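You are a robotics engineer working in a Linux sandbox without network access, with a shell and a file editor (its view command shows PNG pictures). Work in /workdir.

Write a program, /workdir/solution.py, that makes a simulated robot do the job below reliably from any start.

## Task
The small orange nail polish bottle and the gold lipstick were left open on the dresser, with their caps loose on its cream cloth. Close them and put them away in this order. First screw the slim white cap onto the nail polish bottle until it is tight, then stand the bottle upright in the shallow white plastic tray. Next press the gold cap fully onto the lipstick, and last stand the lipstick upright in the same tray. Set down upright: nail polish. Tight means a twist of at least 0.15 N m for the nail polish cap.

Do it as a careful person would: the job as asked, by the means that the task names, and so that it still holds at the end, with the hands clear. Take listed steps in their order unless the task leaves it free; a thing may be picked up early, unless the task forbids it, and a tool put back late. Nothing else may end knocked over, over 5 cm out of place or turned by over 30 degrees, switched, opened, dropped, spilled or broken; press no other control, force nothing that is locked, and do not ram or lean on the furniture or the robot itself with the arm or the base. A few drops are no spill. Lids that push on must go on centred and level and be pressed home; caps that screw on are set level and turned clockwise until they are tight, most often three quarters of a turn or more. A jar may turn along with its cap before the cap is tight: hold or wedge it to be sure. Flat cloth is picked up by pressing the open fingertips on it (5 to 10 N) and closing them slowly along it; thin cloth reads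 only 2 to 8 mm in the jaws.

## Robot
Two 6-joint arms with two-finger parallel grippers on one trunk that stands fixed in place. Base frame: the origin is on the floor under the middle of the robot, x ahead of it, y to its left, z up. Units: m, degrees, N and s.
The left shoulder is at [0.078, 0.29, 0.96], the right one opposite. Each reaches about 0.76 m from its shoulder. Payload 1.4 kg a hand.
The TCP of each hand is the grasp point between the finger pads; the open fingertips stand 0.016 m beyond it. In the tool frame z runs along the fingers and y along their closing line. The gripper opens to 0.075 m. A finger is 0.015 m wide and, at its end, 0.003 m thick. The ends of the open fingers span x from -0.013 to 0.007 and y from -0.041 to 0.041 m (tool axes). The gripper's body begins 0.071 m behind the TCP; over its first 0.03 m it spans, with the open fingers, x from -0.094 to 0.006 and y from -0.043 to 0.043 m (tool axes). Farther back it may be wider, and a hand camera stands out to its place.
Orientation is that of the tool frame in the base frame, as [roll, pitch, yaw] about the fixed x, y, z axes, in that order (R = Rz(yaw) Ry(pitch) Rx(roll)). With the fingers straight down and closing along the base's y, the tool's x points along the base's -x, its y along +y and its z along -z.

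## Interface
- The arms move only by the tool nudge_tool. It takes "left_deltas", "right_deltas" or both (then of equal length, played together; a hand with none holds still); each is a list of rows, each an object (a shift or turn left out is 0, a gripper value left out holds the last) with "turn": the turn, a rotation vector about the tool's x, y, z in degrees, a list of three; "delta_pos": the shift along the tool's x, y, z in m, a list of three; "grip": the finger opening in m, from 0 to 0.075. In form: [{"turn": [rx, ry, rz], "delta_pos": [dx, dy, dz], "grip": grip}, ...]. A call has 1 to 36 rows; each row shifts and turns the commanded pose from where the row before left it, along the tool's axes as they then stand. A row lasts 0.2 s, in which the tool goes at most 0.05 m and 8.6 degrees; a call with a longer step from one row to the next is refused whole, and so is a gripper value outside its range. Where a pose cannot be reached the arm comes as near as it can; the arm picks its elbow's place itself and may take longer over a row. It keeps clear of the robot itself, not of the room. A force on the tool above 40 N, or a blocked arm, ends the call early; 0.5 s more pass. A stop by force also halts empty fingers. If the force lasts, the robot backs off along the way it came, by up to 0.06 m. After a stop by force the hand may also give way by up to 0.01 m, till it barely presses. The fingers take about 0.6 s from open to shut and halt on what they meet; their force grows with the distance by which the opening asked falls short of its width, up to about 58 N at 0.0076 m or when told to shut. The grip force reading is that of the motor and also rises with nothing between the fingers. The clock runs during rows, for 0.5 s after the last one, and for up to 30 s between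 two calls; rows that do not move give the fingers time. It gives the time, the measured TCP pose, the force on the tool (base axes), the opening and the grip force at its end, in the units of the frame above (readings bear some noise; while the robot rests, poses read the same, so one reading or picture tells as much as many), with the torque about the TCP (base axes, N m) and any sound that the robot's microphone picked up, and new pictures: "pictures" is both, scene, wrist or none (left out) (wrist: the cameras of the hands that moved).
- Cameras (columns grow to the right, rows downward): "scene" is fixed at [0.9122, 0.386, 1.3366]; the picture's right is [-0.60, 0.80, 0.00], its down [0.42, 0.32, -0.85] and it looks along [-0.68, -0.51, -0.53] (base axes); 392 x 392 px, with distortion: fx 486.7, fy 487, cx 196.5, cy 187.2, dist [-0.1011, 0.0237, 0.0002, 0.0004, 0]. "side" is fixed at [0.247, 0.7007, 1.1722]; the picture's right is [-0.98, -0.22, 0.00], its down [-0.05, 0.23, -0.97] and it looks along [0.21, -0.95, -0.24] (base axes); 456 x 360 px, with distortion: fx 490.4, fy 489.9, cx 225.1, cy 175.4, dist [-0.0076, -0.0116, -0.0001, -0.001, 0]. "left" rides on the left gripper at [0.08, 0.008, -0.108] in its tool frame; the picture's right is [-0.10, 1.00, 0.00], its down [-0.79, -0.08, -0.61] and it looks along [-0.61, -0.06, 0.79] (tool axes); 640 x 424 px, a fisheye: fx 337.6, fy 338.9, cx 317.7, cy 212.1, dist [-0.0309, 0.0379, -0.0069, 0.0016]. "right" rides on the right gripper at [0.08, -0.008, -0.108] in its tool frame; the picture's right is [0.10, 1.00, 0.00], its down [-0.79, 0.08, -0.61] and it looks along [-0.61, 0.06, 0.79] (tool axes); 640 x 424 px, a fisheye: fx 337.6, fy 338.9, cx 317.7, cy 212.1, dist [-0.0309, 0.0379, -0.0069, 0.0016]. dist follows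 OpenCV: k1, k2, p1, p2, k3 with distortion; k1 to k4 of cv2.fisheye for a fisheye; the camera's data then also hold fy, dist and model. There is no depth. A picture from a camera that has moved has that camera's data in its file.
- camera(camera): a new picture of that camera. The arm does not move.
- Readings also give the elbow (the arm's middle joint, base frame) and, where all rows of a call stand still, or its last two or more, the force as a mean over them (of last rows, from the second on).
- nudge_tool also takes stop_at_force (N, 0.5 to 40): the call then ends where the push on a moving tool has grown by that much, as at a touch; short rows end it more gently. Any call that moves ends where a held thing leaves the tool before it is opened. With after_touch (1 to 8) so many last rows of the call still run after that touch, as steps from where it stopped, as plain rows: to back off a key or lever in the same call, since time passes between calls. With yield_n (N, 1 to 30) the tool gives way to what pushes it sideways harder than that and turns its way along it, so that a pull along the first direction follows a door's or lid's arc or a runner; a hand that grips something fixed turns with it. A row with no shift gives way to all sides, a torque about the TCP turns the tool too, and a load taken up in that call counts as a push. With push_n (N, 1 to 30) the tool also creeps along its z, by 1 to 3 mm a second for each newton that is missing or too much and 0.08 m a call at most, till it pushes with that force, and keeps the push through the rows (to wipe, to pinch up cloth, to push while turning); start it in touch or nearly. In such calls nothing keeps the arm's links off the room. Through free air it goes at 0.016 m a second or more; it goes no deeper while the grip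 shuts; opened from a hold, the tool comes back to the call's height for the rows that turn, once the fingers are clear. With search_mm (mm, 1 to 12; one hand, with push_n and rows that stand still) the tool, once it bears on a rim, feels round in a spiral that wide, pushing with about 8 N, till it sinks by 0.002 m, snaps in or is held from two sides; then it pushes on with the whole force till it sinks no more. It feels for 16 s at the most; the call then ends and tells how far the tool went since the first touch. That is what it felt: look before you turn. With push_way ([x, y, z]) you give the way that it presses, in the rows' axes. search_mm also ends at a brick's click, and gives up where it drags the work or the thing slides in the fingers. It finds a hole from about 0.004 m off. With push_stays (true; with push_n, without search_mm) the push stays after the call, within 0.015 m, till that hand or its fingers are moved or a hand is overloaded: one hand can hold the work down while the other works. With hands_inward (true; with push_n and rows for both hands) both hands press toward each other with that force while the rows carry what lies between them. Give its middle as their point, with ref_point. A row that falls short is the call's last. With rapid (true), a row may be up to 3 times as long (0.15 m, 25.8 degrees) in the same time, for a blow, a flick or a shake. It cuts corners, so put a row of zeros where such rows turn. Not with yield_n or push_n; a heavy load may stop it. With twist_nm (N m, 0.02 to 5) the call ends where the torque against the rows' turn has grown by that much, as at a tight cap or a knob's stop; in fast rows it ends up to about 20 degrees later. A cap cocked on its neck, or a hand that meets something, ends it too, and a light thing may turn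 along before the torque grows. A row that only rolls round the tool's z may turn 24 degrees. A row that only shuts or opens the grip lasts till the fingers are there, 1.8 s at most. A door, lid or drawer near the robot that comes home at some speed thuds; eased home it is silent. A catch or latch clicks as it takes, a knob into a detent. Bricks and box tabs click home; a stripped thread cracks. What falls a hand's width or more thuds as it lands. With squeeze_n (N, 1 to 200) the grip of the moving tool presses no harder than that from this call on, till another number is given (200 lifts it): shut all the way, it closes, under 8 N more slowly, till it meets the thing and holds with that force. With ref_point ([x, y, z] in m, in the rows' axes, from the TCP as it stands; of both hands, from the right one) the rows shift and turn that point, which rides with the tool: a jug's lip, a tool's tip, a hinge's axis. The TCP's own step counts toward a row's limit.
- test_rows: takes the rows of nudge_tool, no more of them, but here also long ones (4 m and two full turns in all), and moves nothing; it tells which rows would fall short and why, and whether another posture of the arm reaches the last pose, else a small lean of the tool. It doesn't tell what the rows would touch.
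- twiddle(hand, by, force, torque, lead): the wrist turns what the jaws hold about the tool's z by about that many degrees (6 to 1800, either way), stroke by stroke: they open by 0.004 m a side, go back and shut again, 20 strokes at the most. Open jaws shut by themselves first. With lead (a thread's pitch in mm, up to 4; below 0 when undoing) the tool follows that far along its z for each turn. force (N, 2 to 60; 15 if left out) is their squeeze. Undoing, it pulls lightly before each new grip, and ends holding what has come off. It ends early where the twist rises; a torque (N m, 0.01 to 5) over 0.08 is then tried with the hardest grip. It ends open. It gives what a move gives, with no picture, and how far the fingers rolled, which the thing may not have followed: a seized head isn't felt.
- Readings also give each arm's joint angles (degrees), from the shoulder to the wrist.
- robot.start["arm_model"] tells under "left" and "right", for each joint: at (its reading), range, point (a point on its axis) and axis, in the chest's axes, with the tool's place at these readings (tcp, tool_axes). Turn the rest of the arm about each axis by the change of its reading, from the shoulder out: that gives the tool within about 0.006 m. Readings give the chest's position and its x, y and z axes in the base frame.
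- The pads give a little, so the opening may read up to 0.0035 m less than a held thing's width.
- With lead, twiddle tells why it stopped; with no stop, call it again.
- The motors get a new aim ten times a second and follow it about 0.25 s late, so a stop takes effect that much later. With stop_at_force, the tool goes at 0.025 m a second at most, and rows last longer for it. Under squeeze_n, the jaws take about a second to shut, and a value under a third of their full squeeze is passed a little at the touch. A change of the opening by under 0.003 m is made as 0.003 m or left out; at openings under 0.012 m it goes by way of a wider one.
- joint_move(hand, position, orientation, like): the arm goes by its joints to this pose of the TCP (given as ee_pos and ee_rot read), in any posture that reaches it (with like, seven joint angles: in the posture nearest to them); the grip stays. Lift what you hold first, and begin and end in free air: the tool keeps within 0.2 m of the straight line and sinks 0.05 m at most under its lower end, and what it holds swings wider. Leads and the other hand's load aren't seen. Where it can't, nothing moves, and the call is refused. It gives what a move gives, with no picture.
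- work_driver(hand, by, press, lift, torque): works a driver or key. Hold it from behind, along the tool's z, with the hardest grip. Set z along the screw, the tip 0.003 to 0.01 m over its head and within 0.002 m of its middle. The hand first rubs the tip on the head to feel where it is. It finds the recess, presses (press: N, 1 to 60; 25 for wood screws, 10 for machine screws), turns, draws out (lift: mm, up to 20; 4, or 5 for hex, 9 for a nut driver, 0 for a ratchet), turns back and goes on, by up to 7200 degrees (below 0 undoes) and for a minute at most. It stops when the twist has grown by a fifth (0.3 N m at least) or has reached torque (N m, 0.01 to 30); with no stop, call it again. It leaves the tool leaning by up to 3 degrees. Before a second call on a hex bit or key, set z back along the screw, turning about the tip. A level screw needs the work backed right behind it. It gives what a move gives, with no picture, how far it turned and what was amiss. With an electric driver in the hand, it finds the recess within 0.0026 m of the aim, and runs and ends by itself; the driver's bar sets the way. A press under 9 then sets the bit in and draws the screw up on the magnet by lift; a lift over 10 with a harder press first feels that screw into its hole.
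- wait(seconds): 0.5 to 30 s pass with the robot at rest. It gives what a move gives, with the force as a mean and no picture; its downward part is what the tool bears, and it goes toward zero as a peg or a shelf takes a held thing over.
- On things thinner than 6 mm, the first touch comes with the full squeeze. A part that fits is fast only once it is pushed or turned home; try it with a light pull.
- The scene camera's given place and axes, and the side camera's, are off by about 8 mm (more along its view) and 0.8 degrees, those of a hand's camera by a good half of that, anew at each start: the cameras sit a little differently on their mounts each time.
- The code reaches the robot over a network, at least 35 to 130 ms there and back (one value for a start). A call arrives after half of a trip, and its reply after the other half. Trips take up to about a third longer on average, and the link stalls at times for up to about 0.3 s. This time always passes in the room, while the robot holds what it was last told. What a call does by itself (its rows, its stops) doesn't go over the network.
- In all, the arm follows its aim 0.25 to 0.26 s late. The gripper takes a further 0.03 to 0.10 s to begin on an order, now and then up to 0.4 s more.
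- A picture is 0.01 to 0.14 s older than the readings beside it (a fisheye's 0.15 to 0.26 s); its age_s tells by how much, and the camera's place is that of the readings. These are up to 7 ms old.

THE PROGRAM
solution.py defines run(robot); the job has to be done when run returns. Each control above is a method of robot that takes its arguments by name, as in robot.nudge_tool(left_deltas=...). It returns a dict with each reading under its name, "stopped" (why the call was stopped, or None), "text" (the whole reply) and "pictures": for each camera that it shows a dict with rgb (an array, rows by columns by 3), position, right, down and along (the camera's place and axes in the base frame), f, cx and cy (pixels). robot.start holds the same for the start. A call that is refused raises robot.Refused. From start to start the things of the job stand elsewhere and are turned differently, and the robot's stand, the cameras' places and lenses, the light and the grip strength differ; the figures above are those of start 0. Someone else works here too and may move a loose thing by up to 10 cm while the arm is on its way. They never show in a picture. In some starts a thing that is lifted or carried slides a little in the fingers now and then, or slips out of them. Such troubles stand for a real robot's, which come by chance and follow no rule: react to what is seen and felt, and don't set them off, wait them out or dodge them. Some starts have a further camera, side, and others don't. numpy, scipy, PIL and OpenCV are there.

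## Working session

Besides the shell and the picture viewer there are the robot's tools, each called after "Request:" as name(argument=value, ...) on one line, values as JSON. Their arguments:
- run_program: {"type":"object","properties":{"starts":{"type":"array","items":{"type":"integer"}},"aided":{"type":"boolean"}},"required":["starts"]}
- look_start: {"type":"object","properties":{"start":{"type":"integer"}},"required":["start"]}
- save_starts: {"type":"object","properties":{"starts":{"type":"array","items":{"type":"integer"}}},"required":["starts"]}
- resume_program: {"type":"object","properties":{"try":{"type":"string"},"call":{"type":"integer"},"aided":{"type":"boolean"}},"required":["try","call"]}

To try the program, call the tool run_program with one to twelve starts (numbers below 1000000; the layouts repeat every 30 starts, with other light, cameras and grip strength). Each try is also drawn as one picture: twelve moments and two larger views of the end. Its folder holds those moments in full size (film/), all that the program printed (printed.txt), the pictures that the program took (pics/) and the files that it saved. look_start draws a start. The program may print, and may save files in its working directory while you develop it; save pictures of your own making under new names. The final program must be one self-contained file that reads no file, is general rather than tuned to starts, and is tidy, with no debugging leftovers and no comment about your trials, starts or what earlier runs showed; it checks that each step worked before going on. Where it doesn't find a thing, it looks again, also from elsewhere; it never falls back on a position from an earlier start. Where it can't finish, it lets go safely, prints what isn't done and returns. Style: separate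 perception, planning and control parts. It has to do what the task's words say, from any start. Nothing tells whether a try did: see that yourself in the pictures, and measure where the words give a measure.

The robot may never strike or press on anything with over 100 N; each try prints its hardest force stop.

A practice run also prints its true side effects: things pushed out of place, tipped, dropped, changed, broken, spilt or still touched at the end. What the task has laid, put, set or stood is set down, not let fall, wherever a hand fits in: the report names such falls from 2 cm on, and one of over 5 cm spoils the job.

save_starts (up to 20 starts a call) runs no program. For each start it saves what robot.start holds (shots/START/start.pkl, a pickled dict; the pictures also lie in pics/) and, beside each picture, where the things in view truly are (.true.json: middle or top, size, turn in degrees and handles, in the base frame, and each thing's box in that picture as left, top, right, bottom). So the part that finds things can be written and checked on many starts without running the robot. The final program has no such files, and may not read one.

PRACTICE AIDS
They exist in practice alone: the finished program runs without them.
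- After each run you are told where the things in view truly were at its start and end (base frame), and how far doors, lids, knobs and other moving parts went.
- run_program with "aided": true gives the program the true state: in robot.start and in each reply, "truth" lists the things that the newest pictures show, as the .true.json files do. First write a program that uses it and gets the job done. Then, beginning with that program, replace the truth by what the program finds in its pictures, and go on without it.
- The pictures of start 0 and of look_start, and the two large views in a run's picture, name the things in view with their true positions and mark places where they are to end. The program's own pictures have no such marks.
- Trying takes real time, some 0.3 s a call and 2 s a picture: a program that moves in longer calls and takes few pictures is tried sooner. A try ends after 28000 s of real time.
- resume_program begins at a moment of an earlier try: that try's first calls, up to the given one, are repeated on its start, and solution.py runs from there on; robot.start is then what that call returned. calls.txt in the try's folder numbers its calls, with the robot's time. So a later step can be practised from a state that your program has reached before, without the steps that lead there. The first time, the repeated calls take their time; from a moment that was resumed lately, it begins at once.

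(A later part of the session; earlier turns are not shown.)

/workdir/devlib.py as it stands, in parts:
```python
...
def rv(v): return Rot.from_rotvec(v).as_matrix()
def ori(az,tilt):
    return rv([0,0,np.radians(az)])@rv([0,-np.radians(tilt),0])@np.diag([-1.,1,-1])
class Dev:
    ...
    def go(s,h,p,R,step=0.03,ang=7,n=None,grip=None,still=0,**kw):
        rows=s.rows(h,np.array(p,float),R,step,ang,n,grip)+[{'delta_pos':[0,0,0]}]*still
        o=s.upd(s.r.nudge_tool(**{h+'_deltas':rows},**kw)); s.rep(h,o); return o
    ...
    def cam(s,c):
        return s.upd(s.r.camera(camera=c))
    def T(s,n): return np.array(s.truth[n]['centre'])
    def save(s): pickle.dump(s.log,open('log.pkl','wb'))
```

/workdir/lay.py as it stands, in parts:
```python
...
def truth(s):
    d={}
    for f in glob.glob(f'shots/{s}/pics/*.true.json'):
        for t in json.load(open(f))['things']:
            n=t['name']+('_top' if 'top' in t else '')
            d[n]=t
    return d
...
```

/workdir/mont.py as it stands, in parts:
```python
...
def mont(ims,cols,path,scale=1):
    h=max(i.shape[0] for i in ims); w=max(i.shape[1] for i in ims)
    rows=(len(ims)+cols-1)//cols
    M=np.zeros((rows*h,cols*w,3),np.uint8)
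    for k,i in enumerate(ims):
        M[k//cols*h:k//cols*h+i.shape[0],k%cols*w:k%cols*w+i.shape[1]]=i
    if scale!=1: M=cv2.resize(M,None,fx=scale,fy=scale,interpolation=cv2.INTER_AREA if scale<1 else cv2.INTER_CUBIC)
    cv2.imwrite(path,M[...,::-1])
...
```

View /workdir/pics/a.png

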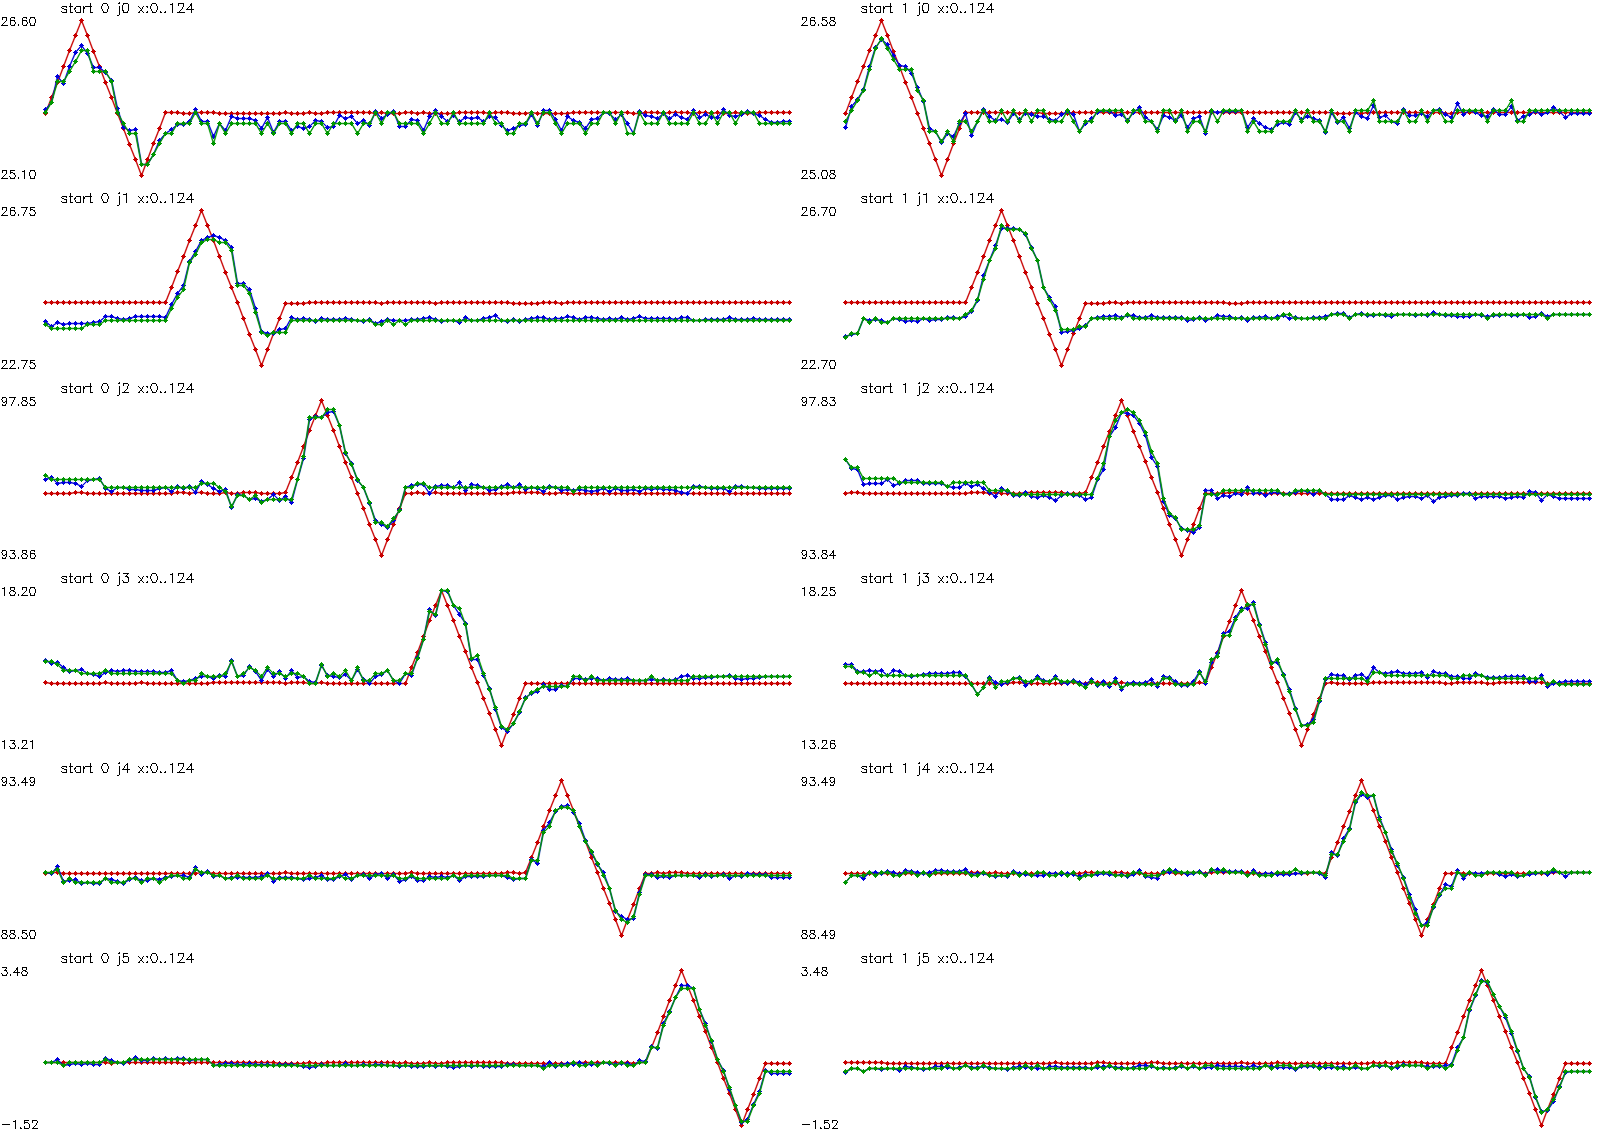

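```bash
cd /workdir; cat > exp.py <<'E'
def run(robot):
    d=Dev(robot)
    d.rep=lambda h,o:None
    b=d.T('nail polish'); mb=d.T('music box')
    yaw=d.truth['music box']['yaw']+160; Rz=rv([0,0,np.radians(yaw)])
    def W(x,y,z): return np.r_[(mb+Rz@[x,y,0])[:2],z]
    d.go('right',[0.25,-0.2,1.02],ori(10,10),step=0.04,ang=8)
    a=yaw-90
    def visit(h,lst):
        for (x,y,z,az,t,g) in lst:
            d.go(h,W(x,y,z),ori(a+az,t),step=0.04,ang=8,grip=g,still=1); d.cam(h)
    visit('left',[(0.25,0.3,1.0,15,20,.075),(0.25,0.3,0.95,15,45,.075),(0.25,0.3,0.88,15,45,.075),(0.25,0.28,0.86,15,55,.05),(0.25,0.3,0.9,-10,50,.03),(0.2,0.26,0.9,-25,40,.016),(0.3,0.26,0.9,40,40,0.0),(0.33,0.22,0.9,25,40,.075),(0.34,0.21,0.86,25,40,.075),(0.34,0.15,0.9,25,55,.075),(0.26,0.15,0.92,15,55,.02),(0.2,0.12,0.93,10,55,.075),(0.19,0.2,0.92,15,35,.075),(0.19,0.24,0.87,15,35,.075),(0.19,0.26,0.87,15,55,.075),(0.19,0.3,0.93,15,70,.075),(0.1,0.25,0.95,0,45,.075),(0.2,0.3,0.95,60,15,.075)])
    d.go('left',[0.3,0.35,1.05],ori(0,20),step=0.04,ang=8)
    visit('right',[(0.05,0.17,1.0,80,20,.075),(0.1,0.17,0.97,80,40,.075),(0.13,0.17,0.93,85,40,.075),(0.15,0.17,0.92,85,50,.05),(0.13,0.2,0.93,70,45,.03),(0.12,0.15,0.93,100,45,.016),(0.1,0.24,0.93,60,50,0),(0.04,0.16,0.93,80,0,.075),(0.04,0.16,0.93,50,0,.075),(0.04,0.16,0.93,110,0,.075),(0.04,0.2,0.95,80,55,.075),(0.18,0.2,0.93,80,55,.075)])
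    d.save()
E
cat devlib.py exp.py > solution.py
```

```text
(no output)
```

Request:
run_program(starts=[0,1,2], aided=true)

```text
start 0: the program ran to its end; ended at 55 s after 62 calls; force stops 0; side effects: none; picture: runs/005_start0/film.png
truly, at the start (base frame, m): nail polish middle [0.498, 0.042, 0.824], turned 34.0 degrees; pod tray top [0.376, -0.111, 0.806], turned -146.0 degrees; lipstick middle [0.57, -0.04, 0.835], turned -131.0 degrees; pod tray middle [0.376, -0.111, 0.819], turned -146.0 degrees; music box winding key middle [0.403, -0.202, 0.842], turned to -0.0 degrees (shut 0.0, open 360.0); music box swan middle [0.474, -0.236, 0.915], turned to 0.1 degrees (shut 0.0, open 360.0); music box middle [0.476, -0.238, 0.835], turned -117.0 degrees; nail polish cap middle [0.604, 0.122, 0.818], turned -47.0 degrees; lipstick cap middle [0.672, 0.049, 0.824], turned -47.0 degrees; silk flower basket middle [0.598, -0.247, 0.961], turned -47.0 degrees
truly, at the end (base frame, m): nail polish middle [0.498, 0.042, 0.824], turned 34.0 degrees; pod tray top [0.376, -0.111, 0.806], turned -146.0 degrees; lipstick middle [0.57, -0.04, 0.835], turned -131.0 degrees; nail polish cap middle [0.604, 0.122, 0.818], turned -47.0 degrees; pod tray middle [0.376, -0.111, 0.819], turned -146.0 degrees; lipstick cap middle [0.672, 0.049, 0.824], turned -47.0 degrees; music box winding key middle [0.403, -0.202, 0.842], turned to -0.0 degrees (shut 0.0, open 360.0); music box swan middle [0.474, -0.236, 0.915], turned to 0.1 degrees (shut 0.0, open 360.0); music box middle [0.476, -0.238, 0.835], turned -117.0 degrees; dresser lamp knob middle [0.719, -0.055, 0.82], turned to 0.0 degrees (shut 0.0, open 90.0); lace runner middle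 [0.742, 0.015, 0.801], turned -47.0 degrees; dresser top right drawer middle [0.554, -0.045, 0.623], slid to 0.0 (shut 0.0, open 0.349); china bird middle [0.794, 0.072, 0.835], turned 23.0 degrees; dresser lamp middle [0.765, -0.104, 1.031], turned -137.0 degrees; silk flower basket middle [0.598, -0.247, 0.961], turned -47.0 degrees; gift bag middle [0.843, 0.203, 0.933], turned -59.0 degrees
truly, parts that move: music box winding key turns from 0 (shut) to 360 (open) degrees: -0 at the start, -0 to -0 on the way, -0 at the end; music box swan turns from 0 (shut) to 360 (open) degrees: 0.1 at the start, 0.1 to 0.1 on the way, 0.1 at the end; dresser lamp knob turns from 0 (shut) to 90 (open) degrees: 0 at the start, 0 to 0 on the way, 0 at the end; dresser top right drawer slides from 0 (shut) to 349 (open) mm: 0 at the start, 0 to 0 on the way, 0 at the end; dresser top left drawer slides from 0 (shut) to 349 (open) mm: 0 at the start, 0 to 0 on the way, 0 at the end

start 1: the program ran to its end; ended at 56 s after 62 calls; force stops 0; side effects: none; picture: runs/005_start1/film.png
truly, at the start (base frame, m): nail polish middle [0.477, -0.027, 0.824], turned 153.0 degrees; pod tray top [0.383, -0.135, 0.806], turned 42.0 degrees; lipstick middle [0.569, -0.102, 0.835], turned -48.0 degrees; music box winding key middle [0.386, -0.238, 0.842], turned to -0.0 degrees (shut 0.0, open 360.0); music box swan middle [0.456, -0.275, 0.915], turned to 0.1 degrees (shut 0.0, open 360.0); pod tray middle [0.383, -0.135, 0.819], turned 42.0 degrees; music box middle [0.457, -0.276, 0.835], turned -118.0 degrees; silk flower basket middle [0.58, -0.288, 0.961], turned -48.0 degrees; nail polish cap middle [0.593, 0.081, 0.818], turned -48.0 degrees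; lipstick cap middle [0.66, 0.007, 0.824], turned -48.0 degrees
truly, at the end (base frame, m): nail polish middle [0.477, -0.027, 0.824], turned 153.0 degrees; pod tray top [0.383, -0.135, 0.806], turned 42.0 degrees; lipstick middle [0.569, -0.102, 0.835], turned -48.0 degrees; pod tray middle [0.383, -0.135, 0.819], turned 42.0 degrees; nail polish cap middle [0.593, 0.081, 0.818], turned -48.0 degrees; lipstick cap middle [0.66, 0.007, 0.824], turned -48.0 degrees; music box winding key middle [0.386, -0.238, 0.842], turned to -0.0 degrees (shut 0.0, open 360.0); music box swan middle [0.456, -0.275, 0.915], turned to 0.1 degrees (shut 0.0, open 360.0); music box middle [0.457, -0.276, 0.835], turned -118.0 degrees; dresser lamp knob middle [0.704, -0.098, 0.82], turned to 0.0 degrees (shut 0.0, open 90.0); lace runner middle [0.729, -0.029, 0.801], turned -48.0 degrees; dresser top right drawer middle [0.54, -0.085, 0.623], slid to 0.0 (shut 0.0, open 0.349); china bird middle [0.782, 0.027, 0.835], turned 22.0 degrees; silk flower basket middle [0.58, -0.288, 0.961], turned -48.0 degrees; dresser lamp middle [0.749, -0.148, 1.031], turned -138.0 degrees; gift bag middle [0.834, 0.157, 0.933], turned -60.0 degrees
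truly, parts that move: music box winding key turns from 0 (shut) to 360 (open) degrees: -0 at the start, -0 to -0 on the way, -0 at the end; music box swan turns from 0 (shut) to 360 (open) degrees: 0.1 at the start, 0.1 to 0.1 on the way, 0.1 at the end; dresser lamp knob turns from 0 (shut) to 90 (open) degrees: 0 at the start, 0 to 0 on the way, 0 at the end; dresser top right drawer slides from 0 (shut) to 349 (open) mm: 0 at the start, 0 to 0 on the way, 0 at the end; dresser top left drawer slides from 0 (shut) to 349 (open) mm: 0 at the start, 0 to 0 on the way, 0 at the end

start 2: the program ran to its end; ended at 57 s after 62 calls; force stops 0; side effects: none; picture: runs/005_start2/film.png
truly, at the start (base frame, m): nail polish middle [0.519, 0.122, 0.824], turned -22.0 degrees; pod tray top [0.444, -0.028, 0.806], turned 51.0 degrees; lipstick middle [0.575, 0.016, 0.835], turned 19.0 degrees; music box winding key middle [0.462, -0.13, 0.842], turned to -0.0 degrees (shut 0.0, open 360.0); pod tray middle [0.444, -0.028, 0.819], turned 51.0 degrees; music box swan middle [0.537, -0.155, 0.915], turned to 0.1 degrees (shut 0.0, open 360.0); music box middle [0.538, -0.157, 0.835], turned -109.0 degrees; nail polish cap middle [0.619, 0.217, 0.818], turned -39.0 degrees; lipstick cap middle [0.696, 0.154, 0.824], turned -39.0 degrees
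truly, at the end (base frame, m): nail polish middle [0.519, 0.122, 0.824], turned -22.0 degrees; pod tray top [0.444, -0.028, 0.806], turned 51.0 degrees; lipstick middle [0.575, 0.016, 0.835], turned 19.0 degrees; nail polish cap middle [0.619, 0.217, 0.818], turned -39.0 degrees; pod tray middle [0.444, -0.028, 0.819], turned 51.0 degrees; lipstick cap middle [0.696, 0.154, 0.824], turned -39.0 degrees; music box winding key middle [0.462, -0.13, 0.842], turned to -0.0 degrees (shut 0.0, open 360.0); music box swan middle [0.537, -0.155, 0.915], turned to 0.1 degrees (shut 0.0, open 360.0); dresser lamp knob middle [0.756, 0.057, 0.82], turned to 0.0 degrees (shut 0.0, open 90.0); music box middle [0.538, -0.157, 0.835], turned -109.0 degrees; lace runner middle [0.769, 0.129, 0.801], turned -39.0 degrees; dresser top right drawer middle [0.591, 0.045, 0.623], slid to 0.0 (shut 0.0, open 0.349); china bird middle [0.813, 0.192, 0.835], turned 31.0 degrees; dresser lamp middle [0.808, 0.014, 1.031], turned -129.0 degrees; silk flower basket middle [0.661, -0.149, 0.961], turned -39.0 degrees; gift bag middle [0.846, 0.328, 0.933], turned -51.0 degrees
truly, parts that move: music box winding key turns from 0 (shut) to 360 (open) degrees: -0 at the start, -0 to -0 on the way, -0 at the end; music box swan turns from 0 (shut) to 360 (open) degrees: 0.1 at the start, 0.1 to 0.1 on the way, 0.1 at the end; dresser lamp knob turns from 0 (shut) to 90 (open) degrees: 0 at the start, 0 to 0 on the way, 0 at the end; dresser top right drawer slides from 0 (shut) to 349 (open) mm: 0 at the start, 0 to 0 on the way, 0 at the end; dresser top left drawer slides from 0 (shut) to 349 (open) mm: 0 at the start, 0 to 0 on the way, 0 at the end
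```

```bash
cd /workdir; cat > vis.py <<'E'
import numpy as np,cv2,pickle
from scipy.spatial.transform import Rotation as Rot
from scipy.optimize import least_squares
from kin import *
np.set_printoptions(precision=4,suppress=True,linewidth=200)
class Cam:
    def __init__(s,p):
        s.rgb=p['rgb']; s.C=np.array(p['position'],float); s.R=Rot.from_matrix(np.array([p['right'],p['down'],p['along']]).T).as_matrix()
        s.f=np.array([p['f'],p['fy']]); s.c=np.array([p['cx'],p['cy']]); s.k=np.array(p['dist']); s.fish=p['model']=='fisheye'
    def pix(s,X):
        r=np.hypot(X[...,0],X[...,1])+1e-12
        if s.fish:
            t=np.arctan2(r,X[...,2]); t2=t*t; k=s.k
            return X[...,:2]*(t*(1+t2*(k[0]+t2*(k[1]+t2*(k[2]+t2*k[3]))))/r)[...,None]*s.f+s.c
        x=X[...,:2]/X[...,2:]; r2=(x*x).sum(-1)[...,None]
        return x*(1+s.k[0]*r2+s.k[1]*r2*r2)*s.f+s.c
    def proj(s,P): return s.pix((np.asarray(P)-s.C)@s.R)
    def ray(s,uv):
        x=(np.asarray(uv,float)-s.c)/s.f; d=np.linalg.norm(x,axis=-1)+1e-12; t=d.copy(); k=s.k
        for _ in range(8):
            t2=t*t; t=t-(t*(1+t2*(k[0]+t2*(k[1]+t2*(k[2]+t2*k[3]))))-d)/(1+t2*(3*k[0]+t2*(5*k[1]+t2*(7*k[2]+9*t2*k[3]))))
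        return np.concatenate([x*(np.sin(t)/d)[...,None],np.cos(t)[...,None]],-1)
def frame(a):
    a=a/np.linalg.norm(a); x=np.cross([0,1.,0],a) if abs(a[1])<0.9 else np.cross([1.,0,0],a); x/=np.linalg.norm(x)
    return np.c_[x,np.cross(a,x),a]
def outline(prof,cam,step=0.0012):
    """prof (r,z) rows from the axis at the bottom to the axis at the top; cam in object frame -> (segment, t, phi, tangent)"""
    rho=np.hypot(cam[0],cam[1]); pc=np.arctan2(cam[1],cam[0]); out=[]
    d=np.diff(prof,axis=0); L=np.linalg.norm(d,axis=1); N=np.c_[d[:,1],-d[:,0]]/L[:,None]
    def facing(i,ph,r,z): return N[i,0]*(rho*np.cos(ph)-r)+N[i,1]*(cam[2]-z)
    for i in range(len(d)):
        if N[i,0]>1e-3:
            c=(prof[i,0]-N[i,1]/N[i,0]*(cam[2]-prof[i,1]))/rho
            if abs(c)<1:
                n=max(1,int(L[i]/step))
                for sg in (1,-1):
                    for t in (np.arange(n)+.5)/n: out.append((i,t,sg*np.arccos(c),0))
        if i>0 and d[i-1,0]*d[i,1]-d[i-1,1]*d[i,0]>0:
            n=int(2*np.pi*prof[i,0]/step); ph=(np.arange(n)+.5)/n*2*np.pi-np.pi
            ok=(facing(i,ph,*prof[i])>0)!=(facing(i-1,ph,*prof[i])>0)
            out+=[(i,0,p,1) for p in ph[ok]]
    o=np.array(out); i=o[:,0].astype(int); ph=o[:,2]+pc
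    rz=prof[i]+d[i]*o[:,1:2]; cs=np.c_[np.cos(ph),np.sin(ph)]
    P=np.c_[cs*rz[:,:1],rz[:,1]]
    T=np.where(o[:,3:]>0,np.c_[-cs[:,1],cs[:,0],0*ph],np.c_[cs*d[i,:1],d[i,1]]/L[i,None])
    V=cam-P; V/=np.linalg.norm(V,axis=1)[:,None]
    Nn=np.cross(T,V); Nn/=np.linalg.norm(Nn,axis=1)[:,None]
    face=np.where(o[:,3:]>0,N[i]+N[i-1],N[i]); Nn*=np.sign((Nn*np.c_[cs*face[:,:1],face[:,1]]).sum(1))[:,None]
    Q=(P+Nn*0.0003)[:,None]+V[:,None]*np.linspace(-0.04,0.04,81)[None,:,None]
    zz=prof[:,1]+np.arange(len(prof))*1e-9
    hid=(np.hypot(Q[...,0],Q[...,1])<np.interp(Q[...,2],zz,prof[:,0],0,0)).any(1)
    return P[~hid],Nn[~hid],i[~hid],o[~hid,1],ph[~hid]
PROF={'nail polish':[(0,0),(12.5,0),(14.5,2),(14.5,28),(5.7,35),(5.7,44),(0,44)],
'lipstick':[(0,0),(9.5,0),(9.5,25),(8,25),(8,49),(6,49),(6,56),(2,66),(0,66)],
'lipstick cap':[(0,0),(10,0),(10,45),(0,45)],
'nail polish cap':[(0,0),(8,0),(6.5,33),(0,33)]}
PROF={k:np.array(v)*1e-3 for k,v in PROF.items()}
def load(run):
    L=pickle.load(open(run+'/log.pkl','rb')); out=[]; tr={}; last=None
    for l in L:
        if 'left_ee_pos' in l: last=l
        for t in l.get('truth') or []:
            tr[t['name']+('_top' if 'top' in t else '')]=t
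        for c,p in (l.get('pictures') or {}).items():
            if c in('left','right'): out.append(dict(h=c,cam=Cam(p),rd=last,truth=dict(tr)))
    return out,tr
E
cat > sfm.py <<'E'
from vis import *
import sys
from scipy.sparse import lil_matrix
def sfm(run,h):
    V,tr=load(run); V=[v for v in V if v['h']==h]
    sift=cv2.SIFT_create(1500,contrastThreshold=0.02)
    for v in V:
        g=cv2.cvtColor(v['cam'].rgb,cv2.COLOR_RGB2GRAY); g=cv2.createCLAHE(2,(4,4)).apply(g)
        k,de=sift.detectAndCompute(g,None); v['uv']=np.array([x.pt for x in k])-0.25; v['de']=de; v['ray']=v['cam'].ray(v['uv'])
    bf=cv2.BFMatcher(); pairs=[]
    for i in range(len(V)):
        for j in range(i):
            m=np.array([(a.queryIdx,a.trainIdx) for a,b in bf.knnMatch(V[i]['de'],V[j]['de'],k=2) if a.distance<0.7*b.distance])
            if len(m)<10: continue
            m=m[np.linalg.norm(V[i]['uv'][m[:,0]]-V[j]['uv'][m[:,1]],axis=1)>2]
            a=V[i]['ray'][m[:,0]];b=V[j]['ray'][m[:,1]]
            ca,cb=V[i]['cam'],V[j]['cam']; t=ca.C-cb.C; t/=np.linalg.norm(t)
            wa,wb=a@ca.R.T,b@cb.R.T; n=np.cross(t,wa); e=np.abs((n*wb).sum(1))
            ok=(e<0.06)&(np.degrees(np.arccos((wa*wb).sum(1).clip(-1,1)))<35)
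            if ok.sum()>=10: pairs.append((i,j,a[ok],b[ok]))
    return V,tr,pairs
if __name__=='__main__':
    V,tr,pairs=sfm('runs/005_start0','left'); print(len(pairs),sum(len(p[2]) for p in pairs))
    from mont import mont
    ims=[]
    for s in range(3):
      V,tr=load(f'runs/005_start{s}')
      for k in (4,10,16,24):
        v=V[k]; cam=v['cam']; im=cv2.resize(cam.rgb,None,fx=1,fy=1).copy()
        for n,pr in PROF.items():
            b=np.r_[tr[n]['centre'][:2],0.802]; P=outline(pr,cam.C-b)[0]+b
            for u in cam.proj(P): cv2.circle(im,tuple(np.round(u).astype(int)),0,(0,255,0),-1)
        ims.append(im[::-1,::-1][130:,100:560])
    mont(ims,4,'pics/a.png')
E
python3 sfm.py
```

```text
93 2293
```

View /workdir/pics/a.png

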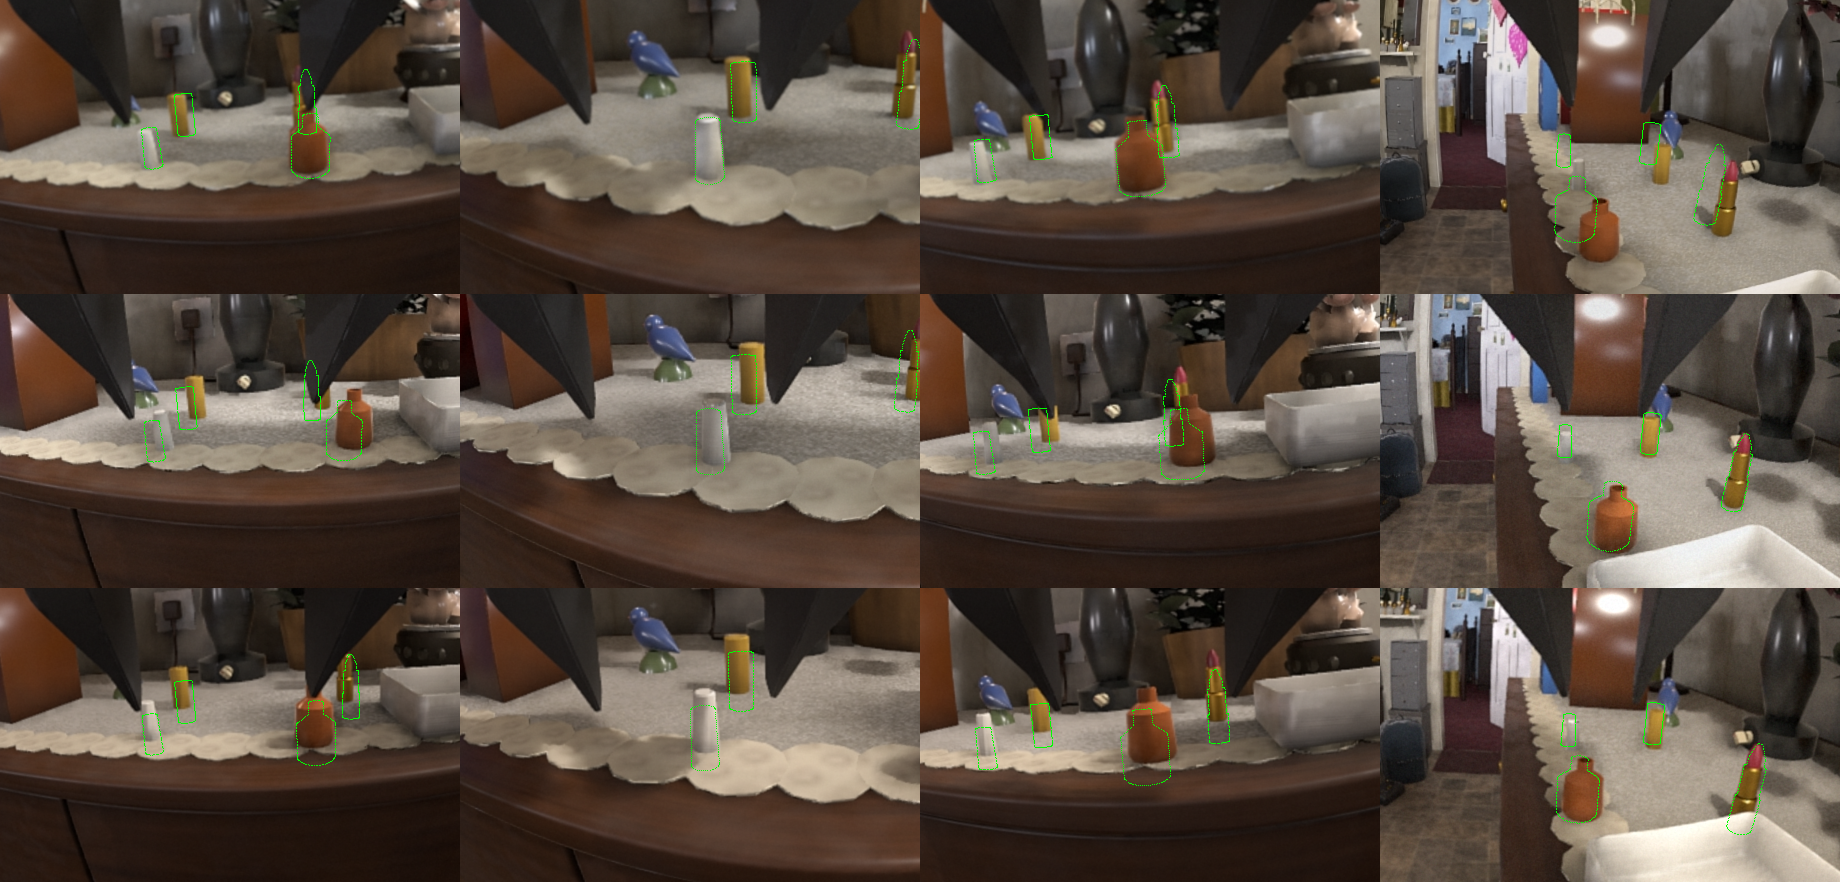

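```bash
cd /workdir; cat >> vis.py <<'E'
def feat(rgb):
    I=rgb.astype(np.float32); s=I.sum(2)+40
    F=np.dstack([0.35*np.log(s),3*(I[...,0]-I[...,1])/s,2*(I[...,0]+I[...,1]-2*I[...,2])/s/1.5])
    return F.astype(np.float32)
def samp(F,uv):
    sh=uv.shape[:-1]; u=uv.reshape(sh[0],-1,2).astype(np.float32)
    return cv2.remap(F,u,None,cv2.INTER_LINEAR,borderMode=cv2.BORDER_REPLICATE).reshape(sh+F.shape[2:])
def contour(cam,prof,b,a,step=0.0012):
    Rm=frame(a); P,N,i,t,ph=outline(prof,(cam.C-b)@Rm,step); X=P@Rm.T+b; N=N@Rm.T
    u=cam.proj(X); J=np.stack([(cam.proj(X+e*1e-5)-u)/1e-5 for e in np.eye(3)],-1)
    T=np.cross(N,X-cam.C); t2=np.einsum('nij,nj->ni',J,T); n=np.c_[t2[:,1],-t2[:,0]]; n/=np.linalg.norm(n,axis=1)[:,None]
    n*=np.sign((n*np.einsum('nij,nj->ni',J,N)).sum(1))[:,None]
    return dict(X=X,u=u,n=n,g=np.einsum('ni,nij->nj',n,J),seg=i,t=t,ph=ph,Rm=Rm)
def edges(cam,c,reach):
    if not hasattr(cam,'L'): cam.L=cv2.GaussianBlur(cam.rgb.astype(np.float32),(0,0),0.5)
    u,n=c['u'],c['n']; s=np.arange(-reach-2,reach+2.01,0.25); t=np.c_[-n[:,1],n[:,0]]
    S=sum(samp(cam.L,u[:,None]+s[None,:,None]*n[:,None]+k*t[:,None]) for k in(-1,0,1))/3
    D=S[:,8:]-S[:,:-8]; M=(S[:,8:]+S[:,:-8])/2; s=s[4:-4]
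    Mu=M/np.linalg.norm(M+1e-3,axis=-1,keepdims=True); lum=(D*Mu).sum(-1); chrom=np.linalg.norm(D-lum[...,None]*Mu,axis=-1)
    G=np.sqrt(lum**2*0.15+chrom**2)
    pk=(G[:,1:-1]>=G[:,2:])&(G[:,1:-1]>G[:,:-2])&(np.abs(s[1:-1])<=reach)
    sc=np.where(pk,G[:,1:-1]*np.exp(-0.5*(s[1:-1]/(0.7*reach))**2),0); k=sc.argmax(1)+1; r=np.arange(len(u))
    a,b,cc=G[r,k-1],G[r,k],G[r,k+1]
    e=s[k]+0.25*np.clip(0.5*(a-cc)/(a-2*b+cc-1e-9),-1,1)
    w=(sc.max(1)>0)*b**2/(b**2+6**2)
    H,W=cam.rgb.shape[:2]; w=w*((u>3).all(1)&(u[:,0]<W-4)&(u[:,1]<H-4))
    return e,w
E
cat > off.py <<'E'
from vis import *
from sfm import sfm
import sys
def coarse(cam,tr):
    F=cv2.GaussianBlur(feat(cam.rgb),(0,0),1.2); best=None
    cs=[contour(cam,PROF[n],np.r_[tr[n]['centre'][:2],.802],np.array([0,0,1.]),0.004) for n in list(PROF)[:3]]
    sh=np.stack(np.meshgrid(np.arange(-40,41),np.arange(-40,41)),-1).reshape(-1,2); tot=0; maps=[]
    for c in cs:
        I=samp(F,c['u'][None]+sh[:,None]-1.5*c['n']); O=samp(F,c['u'][None]+sh[:,None]+1.5*c['n'])
        m=np.clip((I-O)[...,1:].sum(-1),-.1,.3).mean(1).reshape(81,81).astype(np.float32); maps.append(m); tot=tot+cv2.dilate(m,np.ones((11,11)))
    k=np.array(np.unravel_index(cv2.GaussianBlur(tot,(0,0),2).argmax(),tot.shape)); out=[]
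    for c,m in zip(cs,maps):
        mm=np.full_like(m,-1); sl=(slice(max(k[0]-9,0),k[0]+10),slice(max(k[1]-9,0),k[1]+10)); mm[sl]=m[sl]
        j=mm.argmax()
        if mm.max()>0.13: out.append((c,sh[j]))
    return out
def fitcam(cam,tr,prof=PROF):
    C0,R0=cam.C.copy(),cam.R.copy(); x=np.zeros(6); pr=np.r_[[1/0.006]*3,[1/0.06]*3]
    def upd(A,e,w):
        nonlocal x
        x=x+np.linalg.lstsq(np.r_[A*w[:,None],np.diag(pr)],np.r_[e*w,-pr*x],rcond=None)[0]; cam.C=C0+x[:3]; cam.R=rv(x[3:])@R0
    rows=lambda c:-np.c_[c['g'],np.cross(c['X']-cam.C,c['g'])]
    co=coarse(cam,tr)
    if len(co)<2: return None
    upd(np.concatenate([rows(c) for c,s in co]),np.concatenate([c['n']@s for c,s in co]),np.full(sum(len(c['n']) for c,s in co),0.3))
    for reach in (4,3,2,2,2):
        A=[];E=[];W=[]
        for n in prof:
            c=contour(cam,prof[n],np.r_[tr[n]['centre'][:2],.802],np.array([0,0,1.])); e,w=edges(cam,c,reach)
            A.append(rows(c));E.append(e);W.append(np.sqrt(w/(1+(e/(reach/3))**2)))
        upd(np.concatenate(A),np.concatenate(E),np.concatenate(W))
    return x
if __name__=='__main__':
  res={}
  for s in range(3):
    V,tr=load(f'runs/005_start{s}')
    for v in V:
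        cam=v['cam']; v['C0'],v['R0']=cam.C.copy(),cam.R.copy(); v['x']=x=fitcam(cam,tr)
        if x is None: continue
        Rt=Rot.from_euler('xyz',v['rd'][v['h']+'_ee_rot'],degrees=True).as_matrix()
        if s!=1: print(s,v['h'][0],np.round(np.array(v['rd'][v['h']+'_joint angles'])[[0,1,3,4,5,6]]).astype(int),'world',np.round(x[:3]*1e3,1),np.round(np.degrees(x[3:]),1),'tool',np.round(x[:3]@Rt*1e3,1),np.round(np.degrees(x[3:])@Rt,1))
    res[s]=(V,tr)
  pickle.dump(res,open('off.pkl','wb'))
E
time python3 off.py
```

```text
0 r [40  9 85 87 90 40] world [-15.2   8.2   3.3] [ 4.1 -2.7 -1.4] tool [15.2  8.2 -3.4] [-4.1 -2.7  1.4]
0 l [28 12 81 86 90 28] world [2.3 4.2 5.9] [-0.2  0.7 -2.3] tool [-2.3  4.1 -5.9] [0.2 0.7 2.3]
0 l [ 20  25  69  67  86 -11] world [6.1 0.8 3.9] [ 1.   0.9 -2.5] tool [-5.8  4.  -2.1] [0.5 1.3 2.5]
0 l [ 18   6 114  16  80 -10] world [3.8 1.8 1.6] [ 1.6 -0.3 -2.3] tool [-2.7  3.6  0.4] [0.5 0.6 2.7]
0 l [ 18  11 125   0  81 -10] world [  4.6  11.4 -13.5] [-2.9 -0.6 -2.5] tool [11.2 11.9  8.1] [ 3.3 -2.1  0.2]
0 l [ 18  15 132 -22  79  -8] world [4.4 5.  0.4] [ 1.7 -0.7 -1.7] tool [-0.9  6.6  0.7] [0.4 0.3 2.5]
0 l [ 11  13 120   8  57 -33] world [ 4.3 -0.4  0.1] [ 0.7 -1.1 -1.9] tool [-1.8  3.4  2. ] [0.6 0.  2.3]
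0 l [ 21  21 102  29  60 -43] world [ 4.7 -0.8 -0.4] [ 0.5 -1.  -1.9] tool [-1.5  4.3  1.7] [0.4 0.2 2.1]
0 l [ 19  23 102  16  98   9] world [3.1 4.4 0.5] [ 1.5  0.5 -2.5] tool [-2.2  4.7  1.2] [0.5 0.7 2.8]
0 l [16 33 86 21 86 -4] world [3.3 2.7 0.7] [ 1.6 -0.  -2.2] tool [-2.   3.7  0.8] [0.3 0.6 2.6]
0 l [16 39 86 16 86 -5] world [3.3 3.5 0.4] [ 1.5  0.1 -2.2] tool [-1.6  4.4  0.9] [0.4 0.7 2.6]
0 l [19 39 85  1 87 -2] world [2.7 5.1 0.9] [ 2.5 -0.2 -1.5] tool [-1.   5.8 -0. ] [-0.1  0.8  2.8]
0 l [25 32 93  0 84 -4] world [ 4.6  3.9 -0.2] [ 2.5 -0.3 -1.8] tool [-1.   5.8  1.6] [0.1 1.1 3. ]
0 l [32 32 89  4 86 -3] world [ 5.  13.6 -1.1] [ 1.1 -0.7 -4.1] tool [ 3.4 13.9 -2.9] [2.6 0.1 3.4]
0 l [32 29 88 29 90  0] world [ 5.3  4.4 -1.2] [ 1.4  0.1 -2.8] tool [-1.1  6.5  2.2] [0.6 0.8 2.9]
0 l [ 31  24 106  16  89  -1] world [ 4.7  3.9 -0.2] [ 1.4  0.2 -2.6] tool [-1.5  5.8  1.2] [0.6 0.9 2.8]
0 l [ 30  14 133 -21  88  -1] world [ 4.1  4.8 -0.6] [ 2.  -0.6 -2.3] tool [-0.1  6.2  1.1] [0.7 0.6 3. ]
0 l [ 27  -4 149 -34  85  -2] world [3.8 4.9 0.4] [ 2.1 -0.9 -1.7] tool [-0.6  6.1  0.5] [0.8 0.3 2.7]
0 l [ 40   5 115  14  86  -4] world [ 4.5  3.4 -0.1] [ 1.7 -0.7 -2.3] tool [-0.4  5.7  0.5] [0.4 0.8 2.8]
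0 l [27 25 80 64 99 39] world [1.6 2.6 4.7] [ 0.8  1.3 -2.4] tool [-3.3  2.2 -4. ] [-0.4  1.1  2.6]
0 r [33 19 78 64 90  0] world [-15.    4.4   1.3] [ 3.5 -3.  -1.2] tool [ 9.3 11.7 -4.7] [-0.9 -4.4  1.6]
0 r [34 14 98 29 91  1] world [-14.2   4.9   2.7] [ 3.7 -2.7 -0.5] tool [ 5.4 11.8 -7.9] [-0.9 -4.3  1.4]
0 r [34 21 97 22 88 -2] world [-14.9   4.    1.4] [ 3.8 -2.8 -0.3] tool [ 6.3 12.3 -6.9] [-0.8 -4.5  1. ]
0 r [ 34  21 106   4  88  -2] world [-14.    4.1   1.7] [ 3.7 -2.8 -0.1] tool [ 4.2 11.8 -7.7] [-0.7 -4.5  1. ]
0 r [ 42  19 103  14 103  13] world [-15.1   7.1   1.6] [ 4.1 -2.5 -0.3] tool [ 6.7 12.5 -9. ] [-1.8 -3.9  2.2]
0 r [ 28  18 103  16  73 -18] world [-12.9   1.7   2.1] [ 3.3 -3.1 -0.2] tool [ 3.1 11.3 -6.1] [ 0.5 -4.5 -0.1]
0 r [ 51  12 113  11 118  26] world [-16.3  10.9   2.5] [ 4.8 -2.  -0.3] tool [  6.7  14.4 -11.8] [-2.5 -3.1  3.4]
0 r [32 38 64 77 90 -1] world [-16.3   3.8  -0.8] [ 3.4 -3.  -1.4] tool [11.6 12.   0.7] [-1.2 -4.4  1.4]
0 r [29 38 66 76 90 26] world [-15.9   8.3  -0.5] [ 3.1 -3.4 -1.4] tool [15.4  9.3  0.6] [-2.9 -3.6  1.4]
0 r [ 34  38  66  76  90 -28] world [-4.  -0.2  6.4] [ 3.  -0.4 -1.3] tool [ 2.1  3.5 -6.3] [-1.  -2.8  1.3]
0 r [ 39  -7 134  -1  95   3] world [-14.7   4.5   2.9] [ 4.2 -2.7  0.2] tool [ 3.3 11.9 -9.7] [-1.3 -4.6  1.6]
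0 r [ 40  23 104  -2  96   4] world [-13.6   4.3   2.9] [ 3.6 -2.7  0.1] tool [ 2.8 11.  -9.1] [-1.  -4.2  1.2]
2 l [27  9 84 86 90 27] world [-17.2   7.6  -3.2] [ 1.3 -0.9 -2.2] tool [17.2  7.6  3.2] [-1.3 -0.9  2.2]
2 l [ 10  22  73  66  86 -13] world [6.5 4.6 9.2] [ 1.8  2.7 -2.7] tool [-7.   6.9 -7.2] [0.4 3.2 2.8]
2 l [  7   3 117  16  78 -13] world [3.4 7.  0.9] [ 1.9  2.2 -2.2] tool [-0.8  7.8 -0.5] [1.  2.8 2.1]
2 l [  7   9 127   0  78 -12] world [ 3.   7.8 -0.2] [ 1.8  1.9 -2.1] tool [ 0.5  8.3 -0.1] [0.9 2.5 2.1]
2 l [  7  13 135 -23  77 -10] world [ 3.6  9.5 -1.8] [ 2.   1.9 -1.6] tool [ 1.8 10.1  0.7] [0.8 2.5 1.8]
2 l [  0  11 122  10  55 -36] world [ 6.2 -0.3 10.6] [ 4.   2.  -1.8] tool [-10.9   4.3  -3.6] [0.6 4.3 2. ]
2 l [ 11  18 106  29  59 -45] world [ 7.4 13.9 -9.6] [-2.   1.  -2.1] tool [13.3 12.7  1.4] [ 2.7 -1.4  0.4]
2 l [  9  20 105  14  96   8] world [0.4 7.9 1.4] [ 1.7  2.7 -2.5] tool [-1.3  7.9 -0.9] [0.3 2.7 3. ]
2 l [ 6 30 90 19 85 -6] world [2.  6.1 1.9] [ 1.9  2.6 -2.1] tool [-1.6  6.4 -1.1] [0.5 2.9 2.4]
2 l [ 6 36 90 14 85 -6] world [1.4 6.8 0.8] [ 1.5  2.6 -2.1] tool [-0.3  6.9 -0.7] [0.7 2.8 2.2]
2 l [ 8 36 89 -1 86 -3] world [-0.4  8.7 -0.3] [ 2.6  2.5 -1.1] tool [ 1.7  8.4 -1.9] [-0.2  3.1  2.2]
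2 l [15 30 97 -1 83 -5] world [0.1 4.5 0.6] [ 3.4  2.2 -0.2] tool [ 0.5  4.2 -1.7] [-1.1  3.4  2. ]
2 l [22 30 94  1 84 -4] world [ 5.7 16.4 -1.7] [ 2.7  2.1 -3. ] tool [ 3.  17.1 -1.6] [1.7 3.2 2.8]
2 l [22 26 92 28 89 -2] world [ 4.6  9.8 -0.2] [ 2.2  2.1 -2.3] tool [ 0.  10.8  0.2] [0.3 2.8 2.5]
2 l [ 21  22 109  15  88  -3] world [4.9 9.8 1.6] [ 2.3  2.3 -2.5] tool [-1.3 11.  -1.1] [0.5 3.1 2.7]
2 l [ 19  12 137 -22  86  -3] world [ 3.4 10.3 -2.5] [ 2.6  1.8 -2.1] tool [ 2.7 10.8  0.6] [0.7 2.7 2.6]
2 l [ 16  -7 152 -34  82  -3] world [ 3.7  9.2 -4.2] [ 2.8  1.7 -1.6] tool [4.1 9.9 1.2] [0.8 2.7 2.3]
2 l [ 31   2 118  14  84  -5] world [ 6.4 11.6 -1.2] [ 2.9  1.3 -1.9] tool [ 2.4 13.  -0.8] [0.4 2.8 2.4]
2 l [17 21 85 61 99 37] world [-0.4  7.4  5.9] [ 1.1  2.8 -2.7] tool [-3.7  7.  -5.2] [-1.3  2.3  3.1]
2 r [37 42 41 76 89 -3] world [-11.2  -4.7   3.6] [ 1.1 -1.5 -0.5] tool [ 9.5  3.6 -7.4] [ 0.3 -1.8  0.4]
2 r [38 30 75 35 88 -2] world [-11.   -5.3   1.1] [ 0.9 -1.5 -0.2] tool [ 8.4  3.2 -8.3] [ 0.3 -1.7 -0.1]
2 r [38 38 72 32 86 -5] world [-9.7 -7.   0.9] [ 0.8 -1.4 -0.2] tool [ 8.5  1.9 -8.2] [ 0.4 -1.6 -0.1]
2 r [38 37 83 12 84 -5] world [-9.2 -8.  -0. ] [ 0.7 -1.3  0. ] tool [ 8.   1.  -9.1] [ 0.3 -1.4 -0.4]
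2 r [45 34 82 20 99  9] world [-12.1  -5.   -0.7] [ 1.  -1.2  0.2] tool [ 9.8  2.1 -8.5] [-0.3 -1.5 -0. ]
2 r [ 33  34  79  25  71 -20] world [-7.9 -6.5  0.8] [ 0.8 -1.8 -0.1] tool [ 6.1  3.7 -7.4] [ 0.9 -1.5 -0.8]
2 r [ 52  26  96  13 113  21] world [-14.1  -2.9  -1.3] [ 1.3 -1.   0.3] tool [ 10.1   2.4 -10. ] [-0.8 -1.4  0.5]
2 r [38 58 26 87 92  0] world [-6.4 -3.7 -2.7] [ 2.  -1.6 -0.9] tool [7.6 1.1 1.5] [-0.5 -2.4  1.1]
2 r [36 57 33 84 91 26] world [-12.3   0.7   2.8] [ 0.9 -1.3 -0.5] tool [11.7  2.8 -3.9] [-0.7 -1.4  0.5]
2 r [ 40  56  35  83  91 -27] world [-10.9  -3.9   4.1] [ 1.  -1.4 -1.3] tool [ 7.3  8.3 -5.4] [ 1.  -1.3  1.3]
2 r [ 44   8 125 -14  96   2] world [-10.5  -5.9  -0. ] [ 0.9 -1.3  0.3] tool [  5.7   1.9 -10.4] [-0.2 -1.6 -0.2]
real	0m13.083s
user	0m11.636s
sys	0m2.673s
```

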